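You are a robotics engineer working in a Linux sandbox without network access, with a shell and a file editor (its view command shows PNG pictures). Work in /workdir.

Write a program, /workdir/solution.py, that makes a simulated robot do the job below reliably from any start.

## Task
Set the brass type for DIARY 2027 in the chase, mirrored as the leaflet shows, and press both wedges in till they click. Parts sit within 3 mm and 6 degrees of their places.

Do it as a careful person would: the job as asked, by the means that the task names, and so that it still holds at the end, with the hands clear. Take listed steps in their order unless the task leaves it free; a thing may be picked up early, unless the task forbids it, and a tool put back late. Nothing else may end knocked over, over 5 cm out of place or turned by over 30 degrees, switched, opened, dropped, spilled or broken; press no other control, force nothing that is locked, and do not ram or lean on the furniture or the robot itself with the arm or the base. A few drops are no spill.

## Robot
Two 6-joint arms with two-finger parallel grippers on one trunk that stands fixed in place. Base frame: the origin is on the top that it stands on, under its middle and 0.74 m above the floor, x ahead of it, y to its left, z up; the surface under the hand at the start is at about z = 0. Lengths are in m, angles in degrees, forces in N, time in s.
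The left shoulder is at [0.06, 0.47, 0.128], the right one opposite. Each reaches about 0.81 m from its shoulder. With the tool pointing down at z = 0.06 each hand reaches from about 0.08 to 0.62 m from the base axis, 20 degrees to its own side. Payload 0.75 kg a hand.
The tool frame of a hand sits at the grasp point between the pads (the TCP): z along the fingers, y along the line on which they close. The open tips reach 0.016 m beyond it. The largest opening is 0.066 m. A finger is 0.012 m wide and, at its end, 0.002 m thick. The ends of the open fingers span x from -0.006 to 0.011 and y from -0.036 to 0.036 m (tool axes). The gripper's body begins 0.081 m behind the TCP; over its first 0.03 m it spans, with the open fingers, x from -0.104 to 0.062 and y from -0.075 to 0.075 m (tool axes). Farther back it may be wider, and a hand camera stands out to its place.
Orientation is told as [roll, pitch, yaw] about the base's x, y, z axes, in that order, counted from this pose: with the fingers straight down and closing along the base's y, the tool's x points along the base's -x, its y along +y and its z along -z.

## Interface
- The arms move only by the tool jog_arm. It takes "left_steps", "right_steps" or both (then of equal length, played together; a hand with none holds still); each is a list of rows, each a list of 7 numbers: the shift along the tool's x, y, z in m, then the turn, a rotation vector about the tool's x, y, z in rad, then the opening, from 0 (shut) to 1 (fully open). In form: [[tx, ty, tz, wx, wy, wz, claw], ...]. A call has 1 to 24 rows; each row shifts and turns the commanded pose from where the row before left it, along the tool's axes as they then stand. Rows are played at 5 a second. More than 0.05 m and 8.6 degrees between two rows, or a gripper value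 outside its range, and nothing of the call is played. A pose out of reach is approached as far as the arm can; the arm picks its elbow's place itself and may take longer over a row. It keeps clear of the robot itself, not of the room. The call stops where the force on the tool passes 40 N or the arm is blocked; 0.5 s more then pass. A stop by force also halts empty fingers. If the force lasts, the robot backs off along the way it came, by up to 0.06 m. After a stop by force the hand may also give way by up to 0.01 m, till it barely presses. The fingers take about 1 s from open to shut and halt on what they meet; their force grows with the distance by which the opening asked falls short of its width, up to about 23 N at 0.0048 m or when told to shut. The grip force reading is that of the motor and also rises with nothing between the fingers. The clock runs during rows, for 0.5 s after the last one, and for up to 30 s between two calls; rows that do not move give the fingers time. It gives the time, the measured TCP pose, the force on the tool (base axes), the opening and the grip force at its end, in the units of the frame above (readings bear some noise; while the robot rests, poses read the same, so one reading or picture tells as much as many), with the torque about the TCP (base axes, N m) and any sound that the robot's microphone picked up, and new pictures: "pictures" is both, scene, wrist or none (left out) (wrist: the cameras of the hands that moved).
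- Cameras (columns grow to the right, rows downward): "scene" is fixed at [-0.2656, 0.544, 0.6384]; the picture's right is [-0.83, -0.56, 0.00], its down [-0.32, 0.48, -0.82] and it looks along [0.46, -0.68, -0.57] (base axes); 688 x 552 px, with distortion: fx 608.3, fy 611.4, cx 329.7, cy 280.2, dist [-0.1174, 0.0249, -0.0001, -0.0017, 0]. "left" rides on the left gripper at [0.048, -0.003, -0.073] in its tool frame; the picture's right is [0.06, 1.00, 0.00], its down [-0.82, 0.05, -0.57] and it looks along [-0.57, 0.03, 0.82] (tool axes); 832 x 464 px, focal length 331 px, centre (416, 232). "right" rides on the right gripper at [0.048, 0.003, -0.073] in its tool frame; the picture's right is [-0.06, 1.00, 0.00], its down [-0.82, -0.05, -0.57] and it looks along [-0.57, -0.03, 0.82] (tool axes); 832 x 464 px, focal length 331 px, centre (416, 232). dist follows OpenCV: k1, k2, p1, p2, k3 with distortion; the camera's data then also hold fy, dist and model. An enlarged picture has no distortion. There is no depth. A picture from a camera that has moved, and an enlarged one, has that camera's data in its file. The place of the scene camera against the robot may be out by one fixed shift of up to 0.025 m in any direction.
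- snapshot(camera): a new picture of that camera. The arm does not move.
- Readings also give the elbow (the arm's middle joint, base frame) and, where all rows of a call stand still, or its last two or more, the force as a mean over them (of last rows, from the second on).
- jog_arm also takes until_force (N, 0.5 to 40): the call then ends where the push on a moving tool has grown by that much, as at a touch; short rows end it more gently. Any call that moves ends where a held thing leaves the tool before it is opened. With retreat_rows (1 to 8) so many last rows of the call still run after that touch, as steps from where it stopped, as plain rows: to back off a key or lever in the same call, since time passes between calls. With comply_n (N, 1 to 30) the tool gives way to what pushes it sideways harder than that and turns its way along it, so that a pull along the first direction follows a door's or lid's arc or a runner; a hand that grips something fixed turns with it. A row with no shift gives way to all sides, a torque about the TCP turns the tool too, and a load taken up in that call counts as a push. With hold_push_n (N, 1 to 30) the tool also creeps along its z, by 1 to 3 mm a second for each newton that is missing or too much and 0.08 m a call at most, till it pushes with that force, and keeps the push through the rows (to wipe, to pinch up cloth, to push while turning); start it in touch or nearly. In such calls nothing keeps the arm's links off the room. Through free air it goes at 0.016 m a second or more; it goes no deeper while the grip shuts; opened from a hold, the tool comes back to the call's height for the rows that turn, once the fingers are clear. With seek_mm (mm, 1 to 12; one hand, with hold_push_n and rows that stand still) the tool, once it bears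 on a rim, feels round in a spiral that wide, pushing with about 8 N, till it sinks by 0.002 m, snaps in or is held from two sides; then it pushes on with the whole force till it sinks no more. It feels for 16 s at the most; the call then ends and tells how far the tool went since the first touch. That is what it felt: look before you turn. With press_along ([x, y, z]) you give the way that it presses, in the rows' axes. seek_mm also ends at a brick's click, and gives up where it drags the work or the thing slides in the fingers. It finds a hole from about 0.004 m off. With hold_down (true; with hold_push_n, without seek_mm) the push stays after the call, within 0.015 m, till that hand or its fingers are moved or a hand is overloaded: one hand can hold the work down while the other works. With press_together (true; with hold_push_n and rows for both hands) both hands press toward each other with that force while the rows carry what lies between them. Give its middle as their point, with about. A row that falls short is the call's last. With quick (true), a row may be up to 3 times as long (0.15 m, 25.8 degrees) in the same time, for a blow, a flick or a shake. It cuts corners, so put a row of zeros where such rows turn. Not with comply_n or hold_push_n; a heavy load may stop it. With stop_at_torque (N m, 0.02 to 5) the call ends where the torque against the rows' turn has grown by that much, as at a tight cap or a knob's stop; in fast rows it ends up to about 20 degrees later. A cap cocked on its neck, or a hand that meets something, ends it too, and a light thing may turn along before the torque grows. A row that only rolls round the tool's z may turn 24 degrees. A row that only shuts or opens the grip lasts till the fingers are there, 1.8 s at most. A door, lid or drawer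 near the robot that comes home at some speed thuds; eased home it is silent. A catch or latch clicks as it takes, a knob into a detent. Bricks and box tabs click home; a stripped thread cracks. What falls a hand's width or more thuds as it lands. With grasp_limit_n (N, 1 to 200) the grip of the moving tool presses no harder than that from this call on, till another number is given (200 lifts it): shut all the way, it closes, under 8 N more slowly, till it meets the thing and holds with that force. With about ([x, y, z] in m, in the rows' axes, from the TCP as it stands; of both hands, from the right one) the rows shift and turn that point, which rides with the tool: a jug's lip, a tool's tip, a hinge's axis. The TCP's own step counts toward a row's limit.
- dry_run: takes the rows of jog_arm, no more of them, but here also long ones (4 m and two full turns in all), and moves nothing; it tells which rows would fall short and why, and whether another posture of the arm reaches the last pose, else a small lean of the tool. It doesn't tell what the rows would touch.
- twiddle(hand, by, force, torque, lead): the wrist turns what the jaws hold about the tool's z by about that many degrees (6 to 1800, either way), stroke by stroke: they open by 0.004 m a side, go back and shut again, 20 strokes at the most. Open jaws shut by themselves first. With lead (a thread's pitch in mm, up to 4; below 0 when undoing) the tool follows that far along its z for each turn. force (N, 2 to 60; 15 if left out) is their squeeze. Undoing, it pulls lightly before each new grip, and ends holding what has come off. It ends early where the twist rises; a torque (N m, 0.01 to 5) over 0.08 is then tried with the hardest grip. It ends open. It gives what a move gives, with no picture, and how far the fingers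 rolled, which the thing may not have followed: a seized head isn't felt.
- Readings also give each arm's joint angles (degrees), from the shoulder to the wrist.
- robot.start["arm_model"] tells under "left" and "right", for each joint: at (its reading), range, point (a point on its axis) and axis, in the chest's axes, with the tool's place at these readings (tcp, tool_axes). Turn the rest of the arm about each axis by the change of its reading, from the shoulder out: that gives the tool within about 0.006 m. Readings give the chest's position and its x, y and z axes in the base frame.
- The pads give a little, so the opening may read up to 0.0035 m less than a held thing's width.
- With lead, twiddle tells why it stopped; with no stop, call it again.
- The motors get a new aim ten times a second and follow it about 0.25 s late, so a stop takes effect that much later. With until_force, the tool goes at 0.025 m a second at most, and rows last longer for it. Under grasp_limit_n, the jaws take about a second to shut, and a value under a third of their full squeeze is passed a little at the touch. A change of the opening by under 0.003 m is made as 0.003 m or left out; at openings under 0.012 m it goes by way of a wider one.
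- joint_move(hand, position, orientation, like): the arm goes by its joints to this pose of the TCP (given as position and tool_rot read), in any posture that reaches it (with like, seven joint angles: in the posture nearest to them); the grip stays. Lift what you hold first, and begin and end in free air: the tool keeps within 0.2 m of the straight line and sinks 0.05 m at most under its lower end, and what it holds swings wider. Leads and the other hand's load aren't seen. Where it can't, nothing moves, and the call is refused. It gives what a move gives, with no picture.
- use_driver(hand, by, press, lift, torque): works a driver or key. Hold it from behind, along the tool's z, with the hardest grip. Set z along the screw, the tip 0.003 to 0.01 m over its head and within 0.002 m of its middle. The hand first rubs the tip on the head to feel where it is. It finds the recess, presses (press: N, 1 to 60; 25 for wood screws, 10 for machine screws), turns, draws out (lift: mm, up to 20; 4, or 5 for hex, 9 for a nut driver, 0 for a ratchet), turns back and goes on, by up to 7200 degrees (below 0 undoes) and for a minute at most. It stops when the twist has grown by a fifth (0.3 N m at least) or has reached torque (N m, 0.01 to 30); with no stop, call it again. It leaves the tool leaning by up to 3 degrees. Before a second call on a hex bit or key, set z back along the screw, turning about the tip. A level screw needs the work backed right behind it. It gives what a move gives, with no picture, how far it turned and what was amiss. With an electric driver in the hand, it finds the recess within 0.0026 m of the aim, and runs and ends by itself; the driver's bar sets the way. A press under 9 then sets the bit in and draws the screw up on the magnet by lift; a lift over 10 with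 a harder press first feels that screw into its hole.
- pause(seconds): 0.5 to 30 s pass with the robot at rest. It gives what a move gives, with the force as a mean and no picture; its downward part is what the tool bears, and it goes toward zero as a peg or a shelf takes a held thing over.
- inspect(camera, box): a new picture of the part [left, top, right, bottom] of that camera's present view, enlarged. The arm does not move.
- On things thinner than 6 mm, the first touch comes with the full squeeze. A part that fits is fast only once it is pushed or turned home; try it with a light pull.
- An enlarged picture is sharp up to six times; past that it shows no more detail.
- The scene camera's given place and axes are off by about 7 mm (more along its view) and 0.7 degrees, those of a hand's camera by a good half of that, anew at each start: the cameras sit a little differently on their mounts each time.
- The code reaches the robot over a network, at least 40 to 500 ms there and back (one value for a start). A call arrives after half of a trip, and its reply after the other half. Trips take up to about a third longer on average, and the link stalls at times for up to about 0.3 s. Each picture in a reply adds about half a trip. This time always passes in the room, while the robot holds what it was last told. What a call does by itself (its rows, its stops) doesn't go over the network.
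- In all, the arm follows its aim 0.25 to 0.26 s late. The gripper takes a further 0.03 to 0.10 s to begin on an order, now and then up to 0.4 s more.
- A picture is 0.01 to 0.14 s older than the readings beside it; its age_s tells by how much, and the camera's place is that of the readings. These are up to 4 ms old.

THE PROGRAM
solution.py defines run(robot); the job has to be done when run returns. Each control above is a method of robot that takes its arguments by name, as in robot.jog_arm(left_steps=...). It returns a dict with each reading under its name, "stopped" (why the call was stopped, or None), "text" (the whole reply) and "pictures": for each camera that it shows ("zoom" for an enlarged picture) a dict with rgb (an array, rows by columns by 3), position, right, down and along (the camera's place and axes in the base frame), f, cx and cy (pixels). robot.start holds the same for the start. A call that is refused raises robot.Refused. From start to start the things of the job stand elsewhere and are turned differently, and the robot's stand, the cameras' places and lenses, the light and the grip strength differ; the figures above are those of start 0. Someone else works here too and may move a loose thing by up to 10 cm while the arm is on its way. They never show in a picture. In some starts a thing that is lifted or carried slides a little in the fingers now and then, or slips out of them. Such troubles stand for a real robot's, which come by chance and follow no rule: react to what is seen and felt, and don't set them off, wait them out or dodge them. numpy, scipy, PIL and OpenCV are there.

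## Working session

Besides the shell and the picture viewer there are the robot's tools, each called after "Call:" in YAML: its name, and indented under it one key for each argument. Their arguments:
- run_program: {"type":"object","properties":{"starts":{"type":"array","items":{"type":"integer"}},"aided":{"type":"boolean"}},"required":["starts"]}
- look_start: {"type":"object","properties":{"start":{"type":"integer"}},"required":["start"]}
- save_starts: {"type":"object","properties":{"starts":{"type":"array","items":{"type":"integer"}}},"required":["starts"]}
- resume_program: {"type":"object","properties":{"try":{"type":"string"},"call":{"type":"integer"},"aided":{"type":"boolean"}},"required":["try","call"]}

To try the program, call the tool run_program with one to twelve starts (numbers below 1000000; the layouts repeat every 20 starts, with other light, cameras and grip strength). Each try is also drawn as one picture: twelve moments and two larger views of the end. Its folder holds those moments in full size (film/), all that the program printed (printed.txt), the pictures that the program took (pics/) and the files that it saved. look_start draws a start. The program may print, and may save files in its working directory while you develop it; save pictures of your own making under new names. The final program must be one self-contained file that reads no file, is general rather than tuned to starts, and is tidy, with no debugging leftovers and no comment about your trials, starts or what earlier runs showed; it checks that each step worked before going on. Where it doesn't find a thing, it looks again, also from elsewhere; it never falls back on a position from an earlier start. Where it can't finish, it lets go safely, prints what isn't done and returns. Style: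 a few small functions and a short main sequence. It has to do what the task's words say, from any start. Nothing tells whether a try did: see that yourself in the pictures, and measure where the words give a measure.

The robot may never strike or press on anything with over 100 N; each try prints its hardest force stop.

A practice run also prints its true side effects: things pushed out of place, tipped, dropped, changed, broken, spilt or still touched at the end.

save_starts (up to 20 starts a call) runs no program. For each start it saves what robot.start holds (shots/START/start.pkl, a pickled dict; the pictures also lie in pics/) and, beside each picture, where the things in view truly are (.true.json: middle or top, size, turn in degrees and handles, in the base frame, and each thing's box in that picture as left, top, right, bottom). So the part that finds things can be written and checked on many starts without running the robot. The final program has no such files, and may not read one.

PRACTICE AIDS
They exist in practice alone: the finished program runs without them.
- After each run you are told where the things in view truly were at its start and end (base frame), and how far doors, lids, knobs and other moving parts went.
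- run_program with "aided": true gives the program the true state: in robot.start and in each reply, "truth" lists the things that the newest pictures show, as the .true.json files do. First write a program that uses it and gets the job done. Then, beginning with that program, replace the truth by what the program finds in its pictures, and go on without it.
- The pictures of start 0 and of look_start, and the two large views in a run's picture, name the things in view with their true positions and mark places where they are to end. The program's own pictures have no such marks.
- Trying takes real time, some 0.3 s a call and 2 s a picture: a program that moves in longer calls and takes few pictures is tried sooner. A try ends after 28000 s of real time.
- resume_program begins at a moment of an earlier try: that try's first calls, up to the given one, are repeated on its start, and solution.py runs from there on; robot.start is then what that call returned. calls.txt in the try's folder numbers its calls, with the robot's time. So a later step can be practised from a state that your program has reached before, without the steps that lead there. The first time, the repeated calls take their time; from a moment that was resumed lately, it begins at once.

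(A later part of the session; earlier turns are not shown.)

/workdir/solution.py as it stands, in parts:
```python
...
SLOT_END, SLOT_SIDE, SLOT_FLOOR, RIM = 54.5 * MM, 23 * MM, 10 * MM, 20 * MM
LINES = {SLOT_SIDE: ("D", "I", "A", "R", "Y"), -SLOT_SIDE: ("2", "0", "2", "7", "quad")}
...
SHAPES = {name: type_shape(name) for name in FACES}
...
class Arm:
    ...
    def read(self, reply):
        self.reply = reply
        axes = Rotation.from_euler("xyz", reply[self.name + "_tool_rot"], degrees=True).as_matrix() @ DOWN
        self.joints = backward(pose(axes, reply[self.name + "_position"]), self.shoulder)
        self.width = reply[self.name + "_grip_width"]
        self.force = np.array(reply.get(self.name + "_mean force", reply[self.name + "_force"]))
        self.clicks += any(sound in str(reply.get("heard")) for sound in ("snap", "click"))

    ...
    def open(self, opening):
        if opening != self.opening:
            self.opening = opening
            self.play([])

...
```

Call:
run_program:
  starts: [148,149,150,151,152,153,154,155,156,157,158,159]

```text
start 148: the program ran to its end; ended at 1285 s after 621 calls; force stops 0; side effects: none; picture: runs/033_start148/film.png
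truly, at the start (base frame, m): type chase middle [0.168, 0.085, 0.01], turned 26.0 degrees; type letter d middle [0.44, 0.005, 0.012], turned -128.0 degrees; type letter i middle [0.427, 0.204, 0.006], turned 13.0 degrees; type letter a middle [0.351, 0.225, 0.02], turned -9.0 degrees; type letter r middle [0.338, 0.488, 0.012], turned 67.0 degrees; type letter y middle [0.565, 0.289, 0.012], turned 120.0 degrees; type figure two middle [0.463, -0.046, 0.012], turned -15.0 degrees; type figure nought middle [0.228, -0.184, 0.02], turned -98.0 degrees; type figure two middle [0.308, 0.0, 0.012], turned -63.0 degrees; type figure seven middle [0.425, -0.213, 0.012], turned 138.0 degrees; blank quad middle [0.275, -0.218, 0.018], turned -54.0 degrees; locking wedge middle [0.156, 0.224, 0.007], turned -40.0 degrees; locking wedge middle [0.305, 0.145, 0.007], turned -145.0 degrees; type figure six middle [0.226, -0.139, 0.02], turned -74.0 degrees; figure galley middle [0.281, -0.19, 0.007], turned -74.0 degrees; leaflet middle [0.606, -0.019, 0.133], turned -95.0 degrees
truly, at the end (base frame, m): type chase middle [0.168, 0.085, 0.01], turned 26.0 degrees; type letter d middle [0.197, 0.125, 0.022], turned 26.0 degrees; type letter i middle [0.183, 0.118, 0.022], turned -154.0 degrees; type letter a middle [0.169, 0.111, 0.022], turned 26.0 degrees; type letter r middle [0.15, 0.102, 0.022], turned 26.0 degrees; type letter y middle [0.131, 0.093, 0.022], turned 27.0 degrees; type figure two middle [0.187, 0.069, 0.022], turned 26.0 degrees; type figure nought middle [0.203, 0.077, 0.022], turned 26.0 degrees; type figure two middle [0.219, 0.084, 0.022], turned 26.0 degrees; type figure seven middle [0.171, 0.061, 0.022], turned 26.0 degrees; blank quad middle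 [0.153, 0.052, 0.02], turned 26.0 degrees; locking wedge middle [0.115, 0.085, 0.023], turned 26.0 degrees; locking wedge middle [0.135, 0.044, 0.023], turned 26.0 degrees; type letter p middle [0.287, 0.391, 0.02], turned -87.0 degrees; letter galley middle [0.325, 0.31, 0.007], turned -90.0 degrees; type letter e middle [0.353, 0.283, 0.02], turned -89.0 degrees
Trouble: the left arm did not get there: stopped in row 7 (left hand): the held thing left the tool; the commanded pose is now the measured one
Trouble: the 2 does not lie as it did

start 149: the program ran to its end; ended at 943 s after 487 calls; force stops 0; side effects: none; picture: runs/033_start149/film.png
truly, at the start (base frame, m): type chase middle [0.26, -0.035, 0.01], turned -90.0 degrees; type letter d middle [0.275, 0.13, 0.02], turned 93.0 degrees; type letter i middle [0.199, -0.14, 0.012], turned 62.0 degrees; type letter a middle [0.207, 0.263, 0.012], turned -179.0 degrees; type letter r middle [0.137, 0.01, 0.012], turned 164.0 degrees; type letter y middle [0.346, 0.239, 0.02], turned -50.0 degrees; type figure two middle [0.143, -0.346, 0.012], turned 63.0 degrees; type figure nought middle [0.384, -0.088, 0.012], turned -14.0 degrees; type figure two middle [0.436, -0.07, 0.012], turned 50.0 degrees; type figure seven middle [0.361, 0.002, 0.012], turned -40.0 degrees; blank quad middle [0.457, -0.37, 0.01], turned 114.0 degrees; locking wedge middle [0.439, 0.13, 0.007], turned 3.0 degrees; locking wedge middle [0.434, -0.199, 0.007], turned 155.0 degrees; type figure six middle [0.287, -0.216, 0.02], turned -90.0 degrees; figure galley middle [0.325, -0.28, 0.007], turned -90.0 degrees; type letter e middle [0.353, 0.183, 0.02], turned -89.0 degrees
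truly, at the end (base frame, m): type chase middle [0.26, -0.035, 0.01], turned -90.0 degrees; type letter d middle [0.283, -0.079, 0.022], turned -90.0 degrees; type letter i middle [0.283, -0.063, 0.022], turned 90.0 degrees; type letter a middle [0.283, -0.047, 0.022], turned -90.0 degrees; type letter r middle [0.283, -0.026, 0.022], turned -90.0 degrees; type letter y middle [0.283, -0.006, 0.022], turned -90.0 degrees; type figure two middle [0.237, -0.081, 0.022], turned -90.0 degrees; type figure nought middle [0.237, -0.063, 0.022], turned -90.0 degrees; type figure two middle [0.237, -0.046, 0.022], turned -90.0 degrees; type figure seven middle [0.237, -0.028, 0.022], turned -90.0 degrees; blank quad middle [0.237, -0.007, 0.02], turned -90.0 degrees; locking wedge middle [0.237, 0.012, 0.023], turned 90.0 degrees; locking wedge middle [0.283, 0.012, 0.023], turned -90.0 degrees; type letter p middle [0.287, 0.291, 0.02], turned -87.0 degrees; figure galley middle [0.325, -0.28, 0.007], turned -90.0 degrees; type figure six middle [0.287, -0.216, 0.02], turned -90.0 degrees

start 150: the program ran to its end; ended at 1347 s after 630 calls; force stops 0; side effects: none; picture: runs/033_start150/film.png
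truly, at the start (base frame, m): type chase middle [0.21, -0.035, 0.01], turned -90.0 degrees; type letter d middle [0.036, 0.12, 0.012], turned 40.0 degrees; type letter i middle [0.397, 0.099, 0.012], turned -44.0 degrees; type letter a middle [0.242, 0.163, 0.02], turned 13.0 degrees; type letter r middle [0.418, 0.21, 0.012], turned 13.0 degrees; type letter y middle [0.088, 0.066, 0.012], turned -120.0 degrees; type figure two middle [0.271, -0.214, 0.02], turned -100.0 degrees; type figure nought middle [0.313, -0.13, 0.012], turned 115.0 degrees; type figure two middle [0.051, -0.197, 0.012], turned 128.0 degrees; type figure seven middle [0.072, -0.075, 0.012], turned 9.0 degrees; blank quad middle [0.317, -0.459, 0.01], turned 49.0 degrees; locking wedge middle [0.357, -0.014, 0.007], turned -63.0 degrees; locking wedge middle [0.082, -0.021, 0.007], turned -94.0 degrees; type figure six middle [0.244, -0.261, 0.02], turned -76.0 degrees; letter galley middle [0.269, 0.224, 0.007], turned -88.0 degrees; figure galley middle [0.297, -0.313, 0.007], turned -76.0 degrees
truly, at the end (base frame, m): type chase middle [0.21, -0.036, 0.01], turned -90.0 degrees; type letter d middle [0.233, -0.08, 0.022], turned -90.0 degrees; type letter i middle [0.233, -0.064, 0.022], turned -90.0 degrees; type letter a middle [0.233, -0.048, 0.022], turned -90.0 degrees; type letter r middle [0.233, -0.027, 0.022], turned -90.0 degrees; type letter y middle [0.234, -0.006, 0.022], turned -91.0 degrees; type figure two middle [0.187, -0.082, 0.022], turned -90.0 degrees; type figure nought middle [0.187, -0.064, 0.022], turned -90.0 degrees; type figure two middle [0.187, -0.047, 0.022], turned -90.0 degrees; type figure seven middle [0.188, -0.029, 0.022], turned -90.0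 degrees; blank quad middle [0.188, -0.008, 0.02], turned 90.0 degrees; locking wedge middle [0.188, 0.012, 0.023], turned 89.0 degrees; locking wedge middle [0.234, 0.011, 0.023], turned 89.0 degrees; type letter p middle [0.229, 0.304, 0.02], turned -85.0 degrees; figure galley middle [0.297, -0.313, 0.007], turned -75.0 degrees; type figure six middle [0.244, -0.261, 0.02], turned -76.0 degrees
Trouble: the I does not sit in its place
Trouble: the 2 does not lie as it did

start 151: the program ran to its end; ended at 1028 s after 520 calls; force stops 0; side effects: none; picture: runs/033_start151/film.png
truly, at the start (base frame, m): type chase middle [0.187, 0.049, 0.01], turned -128.0 degrees; type letter d middle [0.491, 0.27, 0.012], turned -6.0 degrees; type letter i middle [0.479, 0.099, 0.012], turned 2.0 degrees; type letter a middle [0.246, 0.24, 0.012], turned -136.0 degrees; type letter r middle [0.471, 0.192, 0.012], turned -150.0 degrees; type letter y middle [0.32, 0.188, 0.012], turned -179.0 degrees; type figure two middle [0.325, 0.072, 0.012], turned 145.0 degrees; type figure nought middle [0.374, 0.046, 0.012], turned -128.0 degrees; type figure two middle [0.42, -0.029, 0.02], turned -153.0 degrees; type figure seven middle [0.145, -0.184, 0.012], turned -85.0 degrees; blank quad middle [0.254, -0.146, 0.01], turned 88.0 degrees; locking wedge middle [0.526, 0.381, 0.007], turned 69.0 degrees; locking wedge middle [0.496, -0.156, 0.007], turned -120.0 degrees; figure galley middle [0.375, -0.13, 0.007], turned -90.0 degrees; type figure six middle [0.337, -0.066, 0.02], turned -90.0 degrees; type letter e middle [0.403, 0.333, 0.02], turned -89.0 degrees
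truly, at the end (base frame, m): type chase middle [0.187, 0.049, 0.01], turned -128.0 degrees; type letter d middle [0.178, 0.0, 0.022], turned -128.0 degrees; type letter i middle [0.188, 0.012, 0.022], turned -128.0 degrees; type letter a middle [0.197, 0.025, 0.022], turned -128.0 degrees; type letter r middle [0.211, 0.042, 0.022], turned -128.0 degrees; type letter y middle [0.223, 0.058, 0.022], turned -128.0 degrees; type figure two middle [0.162, 0.054, 0.022], turned -128.0 degrees; type figure nought middle [0.151, 0.041, 0.022], turned -128.0 degrees; type figure two middle [0.14, 0.027, 0.022], turned -128.0 degrees; type figure seven middle [0.173, 0.068, 0.022], turned -128.0 degrees; blank quad middle [0.185, 0.085, 0.02], turned -128.0 degrees; locking wedge middle [0.234, 0.072, 0.023], turned 52.0 degrees; locking wedge middle [0.198, 0.1, 0.023], turned 50.0 degrees; type letter p middle [0.337, 0.441, 0.02], turned -87.0 degrees; letter galley middle [0.375, 0.36, 0.007], turned -90.0 degrees; type letter e middle [0.403, 0.333, 0.02], turned -89.0 degrees

start 152: the program ran to its end; ended at 1175 s after 543 calls; force stops 0; side effects: none; picture: runs/033_start152/film.png
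truly, at the start (base frame, m): type chase middle [0.369, -0.009, 0.01], turned 9.0 degrees; type letter d middle [0.223, 0.273, 0.012], turned -168.0 degrees; type letter i middle [0.347, 0.083, 0.012], turned 28.0 degrees; type letter a middle [0.187, 0.149, 0.012], turned -26.0 degrees; type letter r middle [0.431, 0.105, 0.012], turned -77.0 degrees; type letter y middle [0.5, 0.392, 0.012], turned -117.0 degrees; type figure two middle [0.465, -0.118, 0.012], turned 125.0 degrees; type figure nought middle [0.153, -0.052, 0.012], turned 76.0 degrees; type figure two middle [0.488, -0.279, 0.012], turned 111.0 degrees; type figure seven middle [0.205, 0.009, 0.012], turned -3.0 degrees; blank quad middle [0.344, -0.421, 0.01], turned -35.0 degrees; locking wedge middle [0.25, -0.024, 0.007], turned -5.0 degrees; locking wedge middle [0.492, 0.144, 0.007], turned 170.0 degrees; type figure six middle [0.338, -0.162, 0.02], turned -82.0 degrees; type letter e middle [0.403, 0.233, 0.02], turned -89.0 degrees; letter galley middle [0.375, 0.26, 0.007], turned -90.0 degrees
truly, at the end (base frame, m): type chase middle [0.369, -0.009, 0.01], turned 9.0 degrees; type letter d middle [0.409, 0.021, 0.022], turned 9.0 degrees; type letter i middle [0.393, 0.018, 0.022], turned 9.0 degrees; type letter a middle [0.377, 0.015, 0.022], turned 9.0 degrees; type letter r middle [0.356, 0.012, 0.022], turned 9.0 degrees; type letter y middle [0.336, 0.009, 0.022], turned 9.0 degrees; type figure two middle [0.383, -0.03, 0.022], turned 9.0 degrees; type figure nought middle [0.4, -0.027, 0.022], turned -171.0 degrees; type figure two middle [0.417, -0.024, 0.022], turned 9.0 degrees; type figure seven middle [0.365, -0.033, 0.022], turned 9.0 degrees; blank quad middle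 [0.345, -0.036, 0.02], turned -171.0 degrees; locking wedge middle [0.318, 0.006, 0.023], turned -171.0 degrees; locking wedge middle [0.326, -0.039, 0.023], turned -171.0 degrees; type letter p middle [0.337, 0.341, 0.02], turned -87.0 degrees; letter galley middle [0.375, 0.26, 0.007], turned -90.0 degrees; type letter e middle [0.403, 0.233, 0.02], turned -89.0 degrees
Trouble: the D does not lie as it did

start 153: the program ran to its end; ended at 1079 s after 537 calls; force stops 0; side effects: none; picture: runs/033_start153/film.png
truly, at the start (base frame, m): type chase middle [0.184, -0.01, 0.01], turned 158.0 degrees; type letter d middle [0.094, 0.142, 0.012], turned 162.0 degrees; type letter i middle [0.183, 0.09, 0.012], turned 174.0 degrees; type letter a middle [0.372, -0.068, 0.012], turned 67.0 degrees; type letter r middle [0.435, 0.177, 0.012], turned -14.0 degrees; type letter y middle [0.29, 0.113, 0.02], turned -118.0 degrees; type figure two middle [0.313, -0.266, 0.02], turned 42.0 degrees; type figure nought middle [0.287, -0.376, 0.02], turned -145.0 degrees; type figure two middle [0.333, 0.009, 0.012], turned -92.0 degrees; type figure seven middle [0.477, -0.243, 0.012], turned 160.0 degrees; blank quad middle [0.194, -0.116, 0.01], turned -112.0 degrees; locking wedge middle [0.146, 0.178, 0.007], turned 22.0 degrees; locking wedge middle [0.065, -0.113, 0.007], turned 67.0 degrees; type letter e middle [0.353, 0.183, 0.02], turned -89.0 degrees; letter galley middle [0.325, 0.21, 0.007], turned -90.0 degrees; type figure six middle [0.287, -0.216, 0.02], turned -90.0 degrees
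truly, at the end (base frame, m): type chase middle [0.184, -0.01, 0.01], turned 158.0 degrees; type letter d middle [0.135, -0.015, 0.022], turned 158.0 degrees; type letter i middle [0.15, -0.021, 0.022], turned 158.0 degrees; type letter a middle [0.165, -0.027, 0.022], turned 158.0 degrees; type letter r middle [0.184, -0.035, 0.022], turned 158.0 degrees; type letter y middle [0.203, -0.043, 0.022], turned 158.0 degrees; type figure two middle [0.151, 0.028, 0.022], turned 158.0 degrees; type figure nought middle [0.167, 0.021, 0.022], turned 158.0 degrees; type figure two middle [0.183, 0.015, 0.022], turned 158.0 degrees; type figure seven middle [0.199, 0.008, 0.022], turned 158.0 degrees; blank quad middle [0.219, 0.0, 0.02], turned -22.0 degrees; locking wedge middle [0.237, -0.007, 0.023], turned 158.0 degrees; locking wedge middle [0.22, -0.049, 0.023], turned -22.0 degrees; type letter p middle [0.287, 0.291, 0.02], turned -87.0 degrees; figure galley middle [0.325, -0.28, 0.007], turned -90.0 degrees; type figure six middle [0.287, -0.216, 0.02], turned -90.0 degrees

start 154: the program ran to its end; ended at 1111 s after 560 calls; force stops 0; side effects: none; picture: runs/033_start154/film.png
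truly, at the start (base frame, m): type chase middle [0.294, -0.081, 0.01], turned 62.0 degrees; type letter d middle [0.187, 0.019, 0.012], turned -51.0 degrees; type letter i middle [0.394, 0.191, 0.02], turned -21.0 degrees; type letter a middle [0.323, 0.326, 0.012], turned -177.0 degrees; type letter r middle [0.307, 0.138, 0.02], turned -135.0 degrees; type letter y middle [0.505, -0.075, 0.012], turned 159.0 degrees; type figure two middle [0.18, -0.231, 0.012], turned 101.0 degrees; type figure nought middle [0.409, -0.126, 0.012], turned 132.0 degrees; type figure two middle [0.559, -0.295, 0.012], turned -60.0 degrees; type figure seven middle [0.352, -0.402, 0.02], turned -30.0 degrees; blank quad middle [0.239, -0.438, 0.01], turned 11.0 degrees; locking wedge middle [0.463, 0.164, 0.007], turned -130.0 degrees; locking wedge middle [0.166, -0.091, 0.007], turned -64.0 degrees; type letter e middle [0.37, 0.135, 0.02], turned -93.0 degrees; type figure six middle [0.337, -0.266, 0.02], turned -90.0 degrees; letter galley middle [0.344, 0.164, 0.007], turned -94.0 degrees
truly, at the end (base frame, m): type chase middle [0.293, -0.079, 0.01], turned 62.0 degrees; type letter d middle [0.294, -0.03, 0.022], turned 62.0 degrees; type letter i middle [0.286, -0.044, 0.022], turned 62.0 degrees; type letter a middle [0.279, -0.058, 0.022], turned 62.0 degrees; type letter r middle [0.269, -0.076, 0.022], turned 62.0 degrees; type letter y middle [0.259, -0.094, 0.022], turned 62.0 degrees; type figure two middle [0.319, -0.081, 0.022], turned 62.0 degrees; type figure nought middle [0.327, -0.065, 0.022], turned 62.0 degrees; type figure two middle [0.335, -0.05, 0.022], turned 62.0 degrees; type figure seven middle [0.31, -0.096, 0.022], turned 62.0 degrees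; blank quad middle [0.301, -0.114, 0.02], turned 62.0 degrees; locking wedge middle [0.251, -0.11, 0.023], turned 62.0 degrees; locking wedge middle [0.291, -0.132, 0.023], turned 61.0 degrees; figure galley middle [0.375, -0.33, 0.007], turned -90.0 degrees; type figure six middle [0.337, -0.266, 0.02], turned -90.0 degrees; type letter p middle [0.313, 0.248, 0.02], turned -92.0 degrees
Trouble: the left arm did not get there: stopped in row 8 (left hand): the held thing left the tool; the commanded pose is now the measured one
Trouble: the 0 does not lie as it did

start 155: the program ran to its end; ended at 984 s after 510 calls; force stops 0; side effects: none; picture: runs/033_start155/film.png
truly, at the start (base frame, m): type chase middle [0.172, -0.026, 0.01], turned -49.0 degrees; type letter d middle [0.316, 0.198, 0.02], turned -44.0 degrees; type letter i middle [0.361, 0.324, 0.02], turned 122.0 degrees; type letter a middle [0.387, -0.054, 0.012], turned 148.0 degrees; type letter r middle [0.208, 0.09, 0.012], turned -91.0 degrees; type letter y middle [0.303, 0.046, 0.012], turned -18.0 degrees; type figure two middle [0.138, -0.221, 0.012], turned 30.0 degrees; type figure nought middle [0.379, -0.372, 0.02], turned -89.0 degrees; type figure two middle [0.386, -0.119, 0.012], turned 110.0 degrees; type figure seven middle [0.294, -0.046, 0.012], turned -92.0 degrees; blank quad middle [0.335, -0.36, 0.018], turned -17.0 degrees; locking wedge middle [0.431, -0.158, 0.007], turned 83.0 degrees; locking wedge middle [0.513, -0.324, 0.007], turned 160.0 degrees; figure galley middle [0.325, -0.28, 0.007], turned -90.0 degrees; type figure six middle [0.287, -0.216, 0.02], turned -90.0 degrees; type letter e middle [0.391, 0.205, 0.02], turned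 -84.0 degrees
truly, at the end (base frame, m): type chase middle [0.172, -0.026, 0.01], turned -49.0 degrees; type letter d middle [0.218, -0.044, 0.022], turned -49.0 degrees; type letter i middle [0.208, -0.032, 0.022], turned 131.0 degrees; type letter a middle [0.197, -0.02, 0.022], turned -49.0 degrees; type letter r middle [0.183, -0.004, 0.022], turned -49.0 degrees; type letter y middle [0.17, 0.012, 0.022], turned -49.0 degrees; type figure two middle [0.162, -0.049, 0.022], turned -49.0 degrees; type figure nought middle [0.173, -0.062, 0.022], turned -49.0 degrees; type figure two middle [0.185, -0.075, 0.022], turned -49.0 degrees; type figure seven middle [0.15, -0.036, 0.022], turned -49.0 degrees; blank quad middle [0.136, -0.02, 0.02], turned -49.0 degrees; locking wedge middle [0.123, -0.005, 0.023], turned -49.0 degrees; locking wedge middle [0.158, 0.025, 0.023], turned -50.0 degrees; type letter p middle [0.316, 0.308, 0.02], turned -83.0 degrees; figure galley middle [0.325, -0.28, 0.007], turned -90.0 degrees; type figure six middle [0.287, -0.216, 0.02], turned -90.0 degrees

start 156: the program ran to its end; ended at 1241 s after 567 calls; force stops 0; side effects: none; picture: runs/033_start156/film.png
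truly, at the start (base frame, m): type chase middle [0.21, 0.115, 0.01], turned -162.0 degrees; type letter d middle [0.336, 0.173, 0.012], turned 83.0 degrees; type letter i middle [0.512, 0.354, 0.012], turned 3.0 degrees; type letter a middle [0.322, 0.433, 0.02], turned 102.0 degrees; type letter r middle [0.425, 0.147, 0.012], turned -168.0 degrees; type letter y middle [0.337, 0.052, 0.012], turned -163.0 degrees; type figure two middle [0.218, -0.237, 0.012], turned -49.0 degrees; type figure nought middle [0.38, 0.092, 0.012], turned 179.0 degrees; type figure seven middle [0.573, -0.223, 0.012], turned -129.0 degrees; blank quad middle [0.406, -0.027, 0.018], turned -99.0 degrees; locking wedge middle [0.501, 0.157, 0.007], turned -169.0 degrees; locking wedge middle [0.414, 0.031, 0.007], turned -76.0 degrees; type figure six middle [0.337, -0.066, 0.02], turned -90.0 degrees; figure galley middle [0.375, -0.13, 0.007], turned -90.0 degrees; type letter e middle [0.399, 0.359, 0.02], turned -96.0 degrees; letter galley middle [0.375, 0.39, 0.007], turned -97.0 degrees
truly, at the end (base frame, m): type chase middle [0.21, 0.115, 0.01], turned -162.0 degrees; type letter d middle [0.175, 0.079, 0.022], turned -162.0 degrees; type letter i middle [0.19, 0.084, 0.022], turned -162.0 degrees; type letter a middle [0.206, 0.089, 0.022], turned -162.0 degrees; type letter r middle [0.226, 0.096, 0.022], turned -162.0 degrees; type letter y middle [0.245, 0.103, 0.022], turned -162.0 degrees; type figure two middle [0.159, 0.123, 0.022], turned -162.0 degrees; type figure nought middle [0.176, 0.129, 0.022], turned 18.0 degrees; type figure two middle [0.192, 0.134, 0.022], turned -162.0 degrees; type figure seven middle [0.209, 0.139, 0.022], turned -162.0 degrees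; blank quad middle [0.229, 0.146, 0.02], turned 18.0 degrees; locking wedge middle [0.248, 0.152, 0.023], turned 18.0 degrees; locking wedge middle [0.262, 0.108, 0.023], turned 18.0 degrees; type letter p middle [0.347, 0.475, 0.02], turned -94.0 degrees; letter galley middle [0.375, 0.39, 0.007], turned -97.0 degrees; type letter e middle [0.399, 0.359, 0.02], turned -96.0 degrees
Trouble: the R does not lie as it did

start 157: the program ran to its end; ended at 1248 s after 549 calls; force stops 0; side effects: none; picture: runs/033_start157/film.png
truly, at the start (base frame, m): type chase middle [0.241, -0.034, 0.01], turned -93.0 degrees; type letter d middle [0.131, 0.099, 0.012], turned -19.0 degrees; type letter i middle [0.458, 0.287, 0.012], turned 85.0 degrees; type letter a middle [0.451, 0.181, 0.012], turned 45.0 degrees; type letter r middle [0.326, -0.044, 0.012], turned -157.0 degrees; type letter y middle [0.506, 0.228, 0.012], turned 108.0 degrees; type figure two middle [0.408, -0.1, 0.012], turned 120.0 degrees; type figure nought middle [0.123, -0.149, 0.012], turned -102.0 degrees; type figure two middle [0.217, -0.212, 0.012], turned 41.0 degrees; type figure seven middle [0.493, -0.324, 0.012], turned -4.0 degrees; blank quad middle [0.24, -0.324, 0.015], turned -84.0 degrees; locking wedge middle [0.088, -0.006, 0.007], turned 83.0 degrees; locking wedge middle [0.384, -0.039, 0.007], turned -42.0 degrees; type figure six middle [0.287, -0.216, 0.02], turned -90.0 degrees; figure galley middle [0.325, -0.28, 0.007], turned -90.0 degrees; type letter e middle [0.353, 0.183, 0.02], turned -89.0 degrees
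truly, at the end (base frame, m): type chase middle [0.241, -0.034, 0.01], turned -93.0 degrees; type letter d middle [0.262, -0.079, 0.022], turned -93.0 degrees; type letter i middle [0.263, -0.064, 0.022], turned -93.0 degrees; type letter a middle [0.264, -0.048, 0.022], turned -93.0 degrees; type letter r middle [0.265, -0.027, 0.022], turned -93.0 degrees; type letter y middle [0.266, -0.006, 0.022], turned -93.0 degrees; type figure two middle [0.218, -0.044, 0.022], turned -93.0 degrees; type figure nought middle [0.217, -0.062, 0.022], turned -93.0 degrees; type figure two middle [0.216, -0.079, 0.022], turned -93.0 degrees; type figure seven middle [0.219, -0.027, 0.022], turned -93.0 degrees; blank quad middle [0.22, -0.006, 0.02], turned -93.0 degrees; locking wedge middle [0.267, 0.012, 0.023], turned 87.0 degrees; locking wedge middle [0.221, 0.014, 0.023], turned 87.0 degrees; type letter p middle [0.287, 0.291, 0.02], turned -87.0 degrees; figure galley middle [0.325, -0.28, 0.007], turned -90.0 degrees; type figure six middle [0.287, -0.216, 0.02], turned -90.0 degrees

start 158: the program ran to its end; ended at 953 s after 481 calls; force stops 0; side effects: none; picture: runs/033_start158/film.png
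truly, at the start (base frame, m): type chase middle [0.255, 0.013, 0.01], turned 90.0 degrees; type letter d middle [0.405, 0.383, 0.012], turned 177.0 degrees; type letter i middle [0.469, 0.228, 0.012], turned -121.0 degrees; type letter a middle [0.423, 0.166, 0.012], turned 148.0 degrees; type letter r middle [0.21, 0.266, 0.02], turned 101.0 degrees; type letter y middle [0.339, 0.111, 0.012], turned 60.0 degrees; type figure two middle [0.44, 0.046, 0.012], turned -74.0 degrees; type figure nought middle [0.207, -0.316, 0.012], turned -114.0 degrees; type figure two middle [0.36, 0.031, 0.012], turned 174.0 degrees; type figure seven middle [0.289, -0.154, 0.016], turned 60.0 degrees; blank quad middle [0.375, -0.228, 0.018], turned 154.0 degrees; locking wedge middle [0.531, 0.332, 0.007], turned 89.0 degrees; locking wedge middle [0.233, -0.138, 0.007], turned 95.0 degrees; type figure six middle [0.342, -0.188, 0.02], turned -86.0 degrees; figure galley middle [0.384, -0.25, 0.007], turned -86.0 degrees; type letter e middle [0.312, 0.257, 0.02], turned -95.0 degrees
truly, at the end (base frame, m): type chase middle [0.255, 0.014, 0.01], turned 90.0 degrees; type letter d middle [0.232, 0.058, 0.022], turned 90.0 degrees; type letter i middle [0.232, 0.042, 0.022], turned 90.0 degrees; type letter a middle [0.232, 0.026, 0.022], turned 90.0 degrees; type letter r middle [0.232, 0.005, 0.022], turned 90.0 degrees; type letter y middle [0.232, -0.015, 0.022], turned 90.0 degrees; type figure two middle [0.278, 0.025, 0.022], turned 90.0 degrees; type figure nought middle [0.278, 0.042, 0.022], turned -90.0 degrees; type figure two middle [0.278, 0.06, 0.022], turned 90.0 degrees; type figure seven middle [0.278, 0.007, 0.022], turned 90.0 degrees; blank quad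 middle [0.278, -0.013, 0.02], turned -90.0 degrees; locking wedge middle [0.232, -0.033, 0.023], turned 89.0 degrees; locking wedge middle [0.278, -0.033, 0.023], turned -91.0 degrees; type letter p middle [0.257, 0.371, 0.02], turned -93.0 degrees; letter galley middle [0.287, 0.286, 0.007], turned -96.0 degrees; type letter e middle [0.312, 0.257, 0.02], turned -95.0 degrees

start 159: the program ran to its end; ended at 1021 s after 518 calls; force stops 0; side effects: none; picture: runs/033_start159/film.png
truly, at the start (base frame, m): type chase middle [0.26, 0.039, 0.01], turned -91.0 degrees; type letter d middle [0.254, 0.144, 0.012], turned -34.0 degrees; type letter i middle [0.192, 0.171, 0.012], turned -23.0 degrees; type letter a middle [0.175, 0.339, 0.012], turned 88.0 degrees; type letter r middle [0.182, 0.267, 0.012], turned 32.0 degrees; type letter y middle [0.437, 0.16, 0.012], turned 36.0 degrees; type figure two middle [0.14, -0.273, 0.012], turned -102.0 degrees; type figure nought middle [0.16, -0.023, 0.012], turned -15.0 degrees; type figure two middle [0.204, -0.247, 0.02], turned -154.0 degrees; type figure seven middle [0.355, 0.103, 0.012], turned -92.0 degrees; blank quad middle [0.435, -0.153, 0.01], turned 21.0 degrees; locking wedge middle [0.411, -0.095, 0.007], turned 117.0 degrees; locking wedge middle [0.366, 0.01, 0.007], turned -169.0 degrees; type figure six middle [0.239, -0.166, 0.02], turned -106.0 degrees; leaflet middle [0.577, -0.062, 0.133], turned -91.0 degrees; figure galley middle [0.259, -0.238, 0.007], turned -106.0 degrees
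truly, at the end (base frame, m): type chase middle [0.26, 0.039, 0.01], turned -91.0 degrees; type letter d middle [0.282, -0.006, 0.022], turned -91.0 degrees; type letter i middle [0.282, 0.01, 0.022], turned -91.0 degrees; type letter a middle [0.283, 0.026, 0.022], turned -91.0 degrees; type letter r middle [0.283, 0.047, 0.022], turned -91.0 degrees; type letter y middle [0.284, 0.068, 0.022], turned -92.0 degrees; type figure two middle [0.236, -0.006, 0.022], turned -91.0 degrees; type figure nought middle [0.236, 0.011, 0.022], turned 89.0 degrees; type figure two middle [0.236, 0.029, 0.022], turned -91.0 degrees; type figure seven middle [0.237, 0.046, 0.022], turned -91.0 degrees; blank quad middle [0.238, 0.067, 0.02], turned 88.0 degrees; locking wedge middle [0.284, 0.086, 0.023], turned 88.0 degrees; locking wedge middle [0.238, 0.087, 0.023], turned 88.0 degrees; type letter p middle [0.287, 0.391, 0.02], turned -87.0 degrees; letter galley middle [0.325, 0.31, 0.007], turned -90.0 degrees; type letter e middle [0.353, 0.283, 0.02], turned -89.0 degrees
```

```bash
cd /workdir && cat > dev/measure.py <<'EOF'
import sys,numpy as np
W=dict(D=20.5,I=11,A=21,R=21,Y=19.5)
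exec(open('/workdir/solution.py').read())
seats=[]
for line,names in LINES.items():
    end=SLOT_END
    for n in names: h=SHAPES[n].half[0]; seats.append((n,(end-h)*1e3,line*1e3)); end-=2*h
seats+=[('wedge',-47.2,23),('wedge',-47.2,-23)]
for row in open(sys.argv[1]):
    k,*items=row.strip().split(';'); A=np.array([i.split() for i in items],float); c,P=A[0],A[1:]
    a=np.radians(c[2]); xy=(P[:,:2]-c[:2])@np.array([[np.cos(a),-np.sin(a)],[np.sin(a),np.cos(a)]])
    order='D I A R Y 2 0 2 7 quad wedge wedge'.split(); d=[];t=[];used=set()
    for n,p,q in zip(order,xy,P):
        e,j=min((np.hypot(p[0]-s[1],p[1]-s[2]),j) for j,s in enumerate(seats) if s[0]==n); used.add(j); d.append(e)
        per=180 if n in('I','0','quad','wedge') else 360; t.append(abs((q[2]-c[2]+per/2)%per-per/2))
    print(k,'seats filled',len(used),'worst mm',round(max(d),1),'worst deg',max(t))
EOF
cat > /tmp/e033.txt <<'EOF'
148;168 85 26;197 125 26;183 118 -154;169 111 26;150 102 26;131 93 27;187 69 26;203 77 26;219 84 26;171 61 26;153 52 26;115 85 26;135 44 26
149;260 -35 -90;283 -79 -90;283 -63 90;283 -47 -90;283 -26 -90;283 -6 -90;237 -81 -90;237 -63 -90;237 -46 -90;237 -28 -90;237 -7 -90;237 12 90;283 12 -90
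150;210 -36 -90;233 -80 -90;233 -64 -90;233 -48 -90;233 -27 -90;234 -6 -91;187 -82 -90;187 -64 -90;187 -47 -90;188 -29 -90;188 -8 90;188 12 89;234 11 89
151;187 49 -128;178 0 -128;188 12 -128;197 25 -128;211 42 -128;223 58 -128;162 54 -128;151 41 -128;140 27 -128;173 68 -128;185 85 -128;234 72 52;198 100 50
152;369 -9 9;409 21 9;393 18 9;377 15 9;356 12 9;336 9 9;383 -30 9;400 -27 -171;417 -24 9;365 -33 9;345 -36 -171;318 6 -171;326 -39 -171
153;184 -10 158;135 -15 158;150 -21 158;165 -27 158;184 -35 158;203 -43 158;151 28 158;167 21 158;183 15 158;199 8 158;219 0 -22;237 -7 158;220 -49 -22
154;293 -79 62;294 -30 62;286 -44 62;279 -58 62;269 -76 62;259 -94 62;319 -81 62;327 -65 62;335 -50 62;310 -96 62;301 -114 62;251 -110 62;291 -132 61
155;172 -26 -49;218 -44 -49;208 -32 131;197 -20 -49;183 -4 -49;170 12 -49;162 -49 -49;173 -62 -49;185 -75 -49;150 -36 -49;136 -20 -49;123 -5 -49;158 25 -50
156;210 115 -162;175 79 -162;190 84 -162;206 89 -162;226 96 -162;245 103 -162;159 123 -162;176 129 18;192 134 -162;209 139 -162;229 146 18;248 152 18;262 108 18
157;241 -34 -93;262 -79 -93;263 -64 -93;264 -48 -93;265 -27 -93;266 -6 -93;218 -44 -93;217 -62 -93;216 -79 -93;219 -27 -93;220 -6 -93;267 12 87;221 14 87
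158;255 14 90;232 58 90;232 42 90;232 26 90;232 5 90;232 -15 90;278 25 90;278 42 -90;278 60 90;278 7 90;278 -13 -90;232 -33 89;278 -33 -91
159;260 39 -91;282 -6 -91;282 10 -91;283 26 -91;283 47 -91;284 68 -92;236 -6 -91;236 11 89;236 29 -91;237 46 -91;238 67 88;284 86 88;238 87 88
EOF
python dev/measure.py /tmp/e033.txt; head -5 runs/033_start150/calls.txt | cut -c1-200; grep -c -i 'click\|snap' runs/033_*/calls.txt; ls runs/033_start150/pics | head -4; cat runs/033_start150/printed.txt | cut -c1-300
```

```text
148 seats filled 12 worst mm 1.1 worst deg 1.0
149 seats filled 12 worst mm 1.5 worst deg 0.0
150 seats filled 12 worst mm 1.6 worst deg 1.0
151 seats filled 12 worst mm 2.0 worst deg 2.0
152 seats filled 12 worst mm 1.1 worst deg 0.0
153 seats filled 12 worst mm 1.3 worst deg 0.0
154 seats filled 12 worst mm 1.9 worst deg 1.0
155 seats filled 12 worst mm 1.4 worst deg 1.0
156 seats filled 12 worst mm 1.9 worst deg 0.0
157 seats filled 12 worst mm 2.5 worst deg 0.0
158 seats filled 12 worst mm 2.0 worst deg 1.0
159 seats filled 12 worst mm 1.7 worst deg 1.0
1 0.9 s joint_move
2 4.4 s jog_arm
3 7.9 s jog_arm
4 8.8 s joint_move
5 12.0 s jog_arm
runs/033_start148/calls.txt:0
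runs/033_start149/calls.txt:0
runs/033_start150/calls.txt:0
runs/033_start151/calls.txt:0
runs/033_start152/calls.txt:0
runs/033_start153/calls.txt:0
runs/033_start154/calls.txt:0
runs/033_start155/calls.txt:0
runs/033_start156/calls.txt:0
runs/033_start157/calls.txt:0
runs/033_start158/calls.txt:0
runs/033_start159/calls.txt:0
000_left.json
000_left.png
000_right.json
000_right.png
Trouble: the I does not sit in its place
Trouble: the 2 does not lie as it did
```

View /workdir/runs/033_start150/film.png

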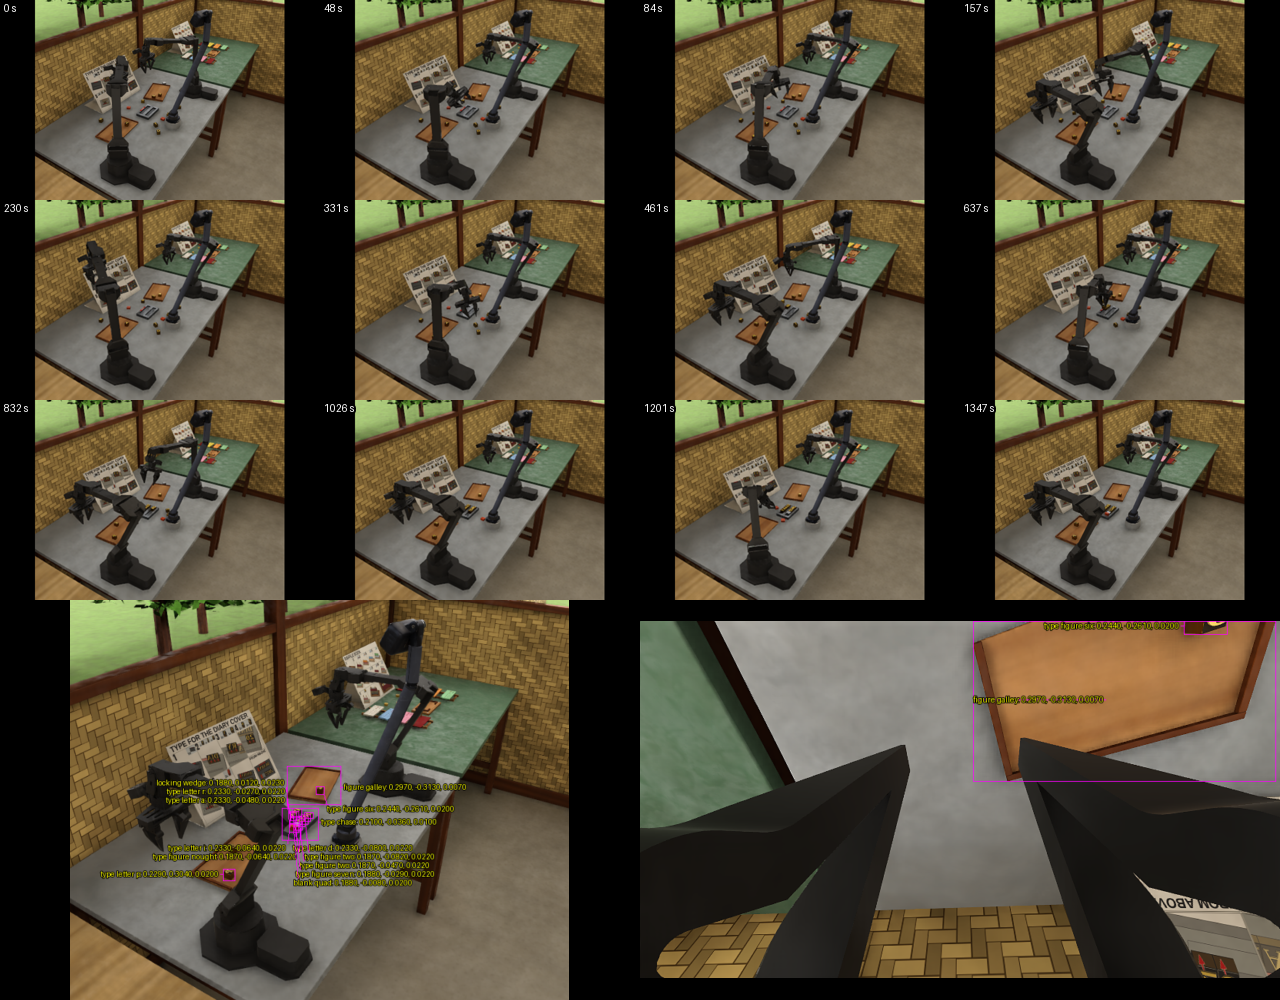

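```bash
cd /workdir && cmp solution.py dev/final_v1.py && echo same && wc -l solution.py && python dev/lint.py; grep -n -E "open\(|truth|pickle|imwrite|\.save\(|np\.load" solution.py | head; ls runs | tail -5
```

```text
same
2027 solution.py
undefined []
[]
680:    def open(self, opening):
1509:    arm.open(span(piece.name, grip) + play)
1524:    arm.open(0)
1545:    arm.open(max(arm.width + MM, span(piece.name, inverse(arm.in_hand))) + PLAY)
1726:    arm.open(0)
1746:    arm.open(FULL_OPENING)
1836:    arm.open(opening)
1840:    arm.open(0)
1848:    arm.open(FULL_OPENING)
1967:    arm.open(FULL_OPENING)
033_start155
033_start156
033_start157
033_start158
033_start159
```

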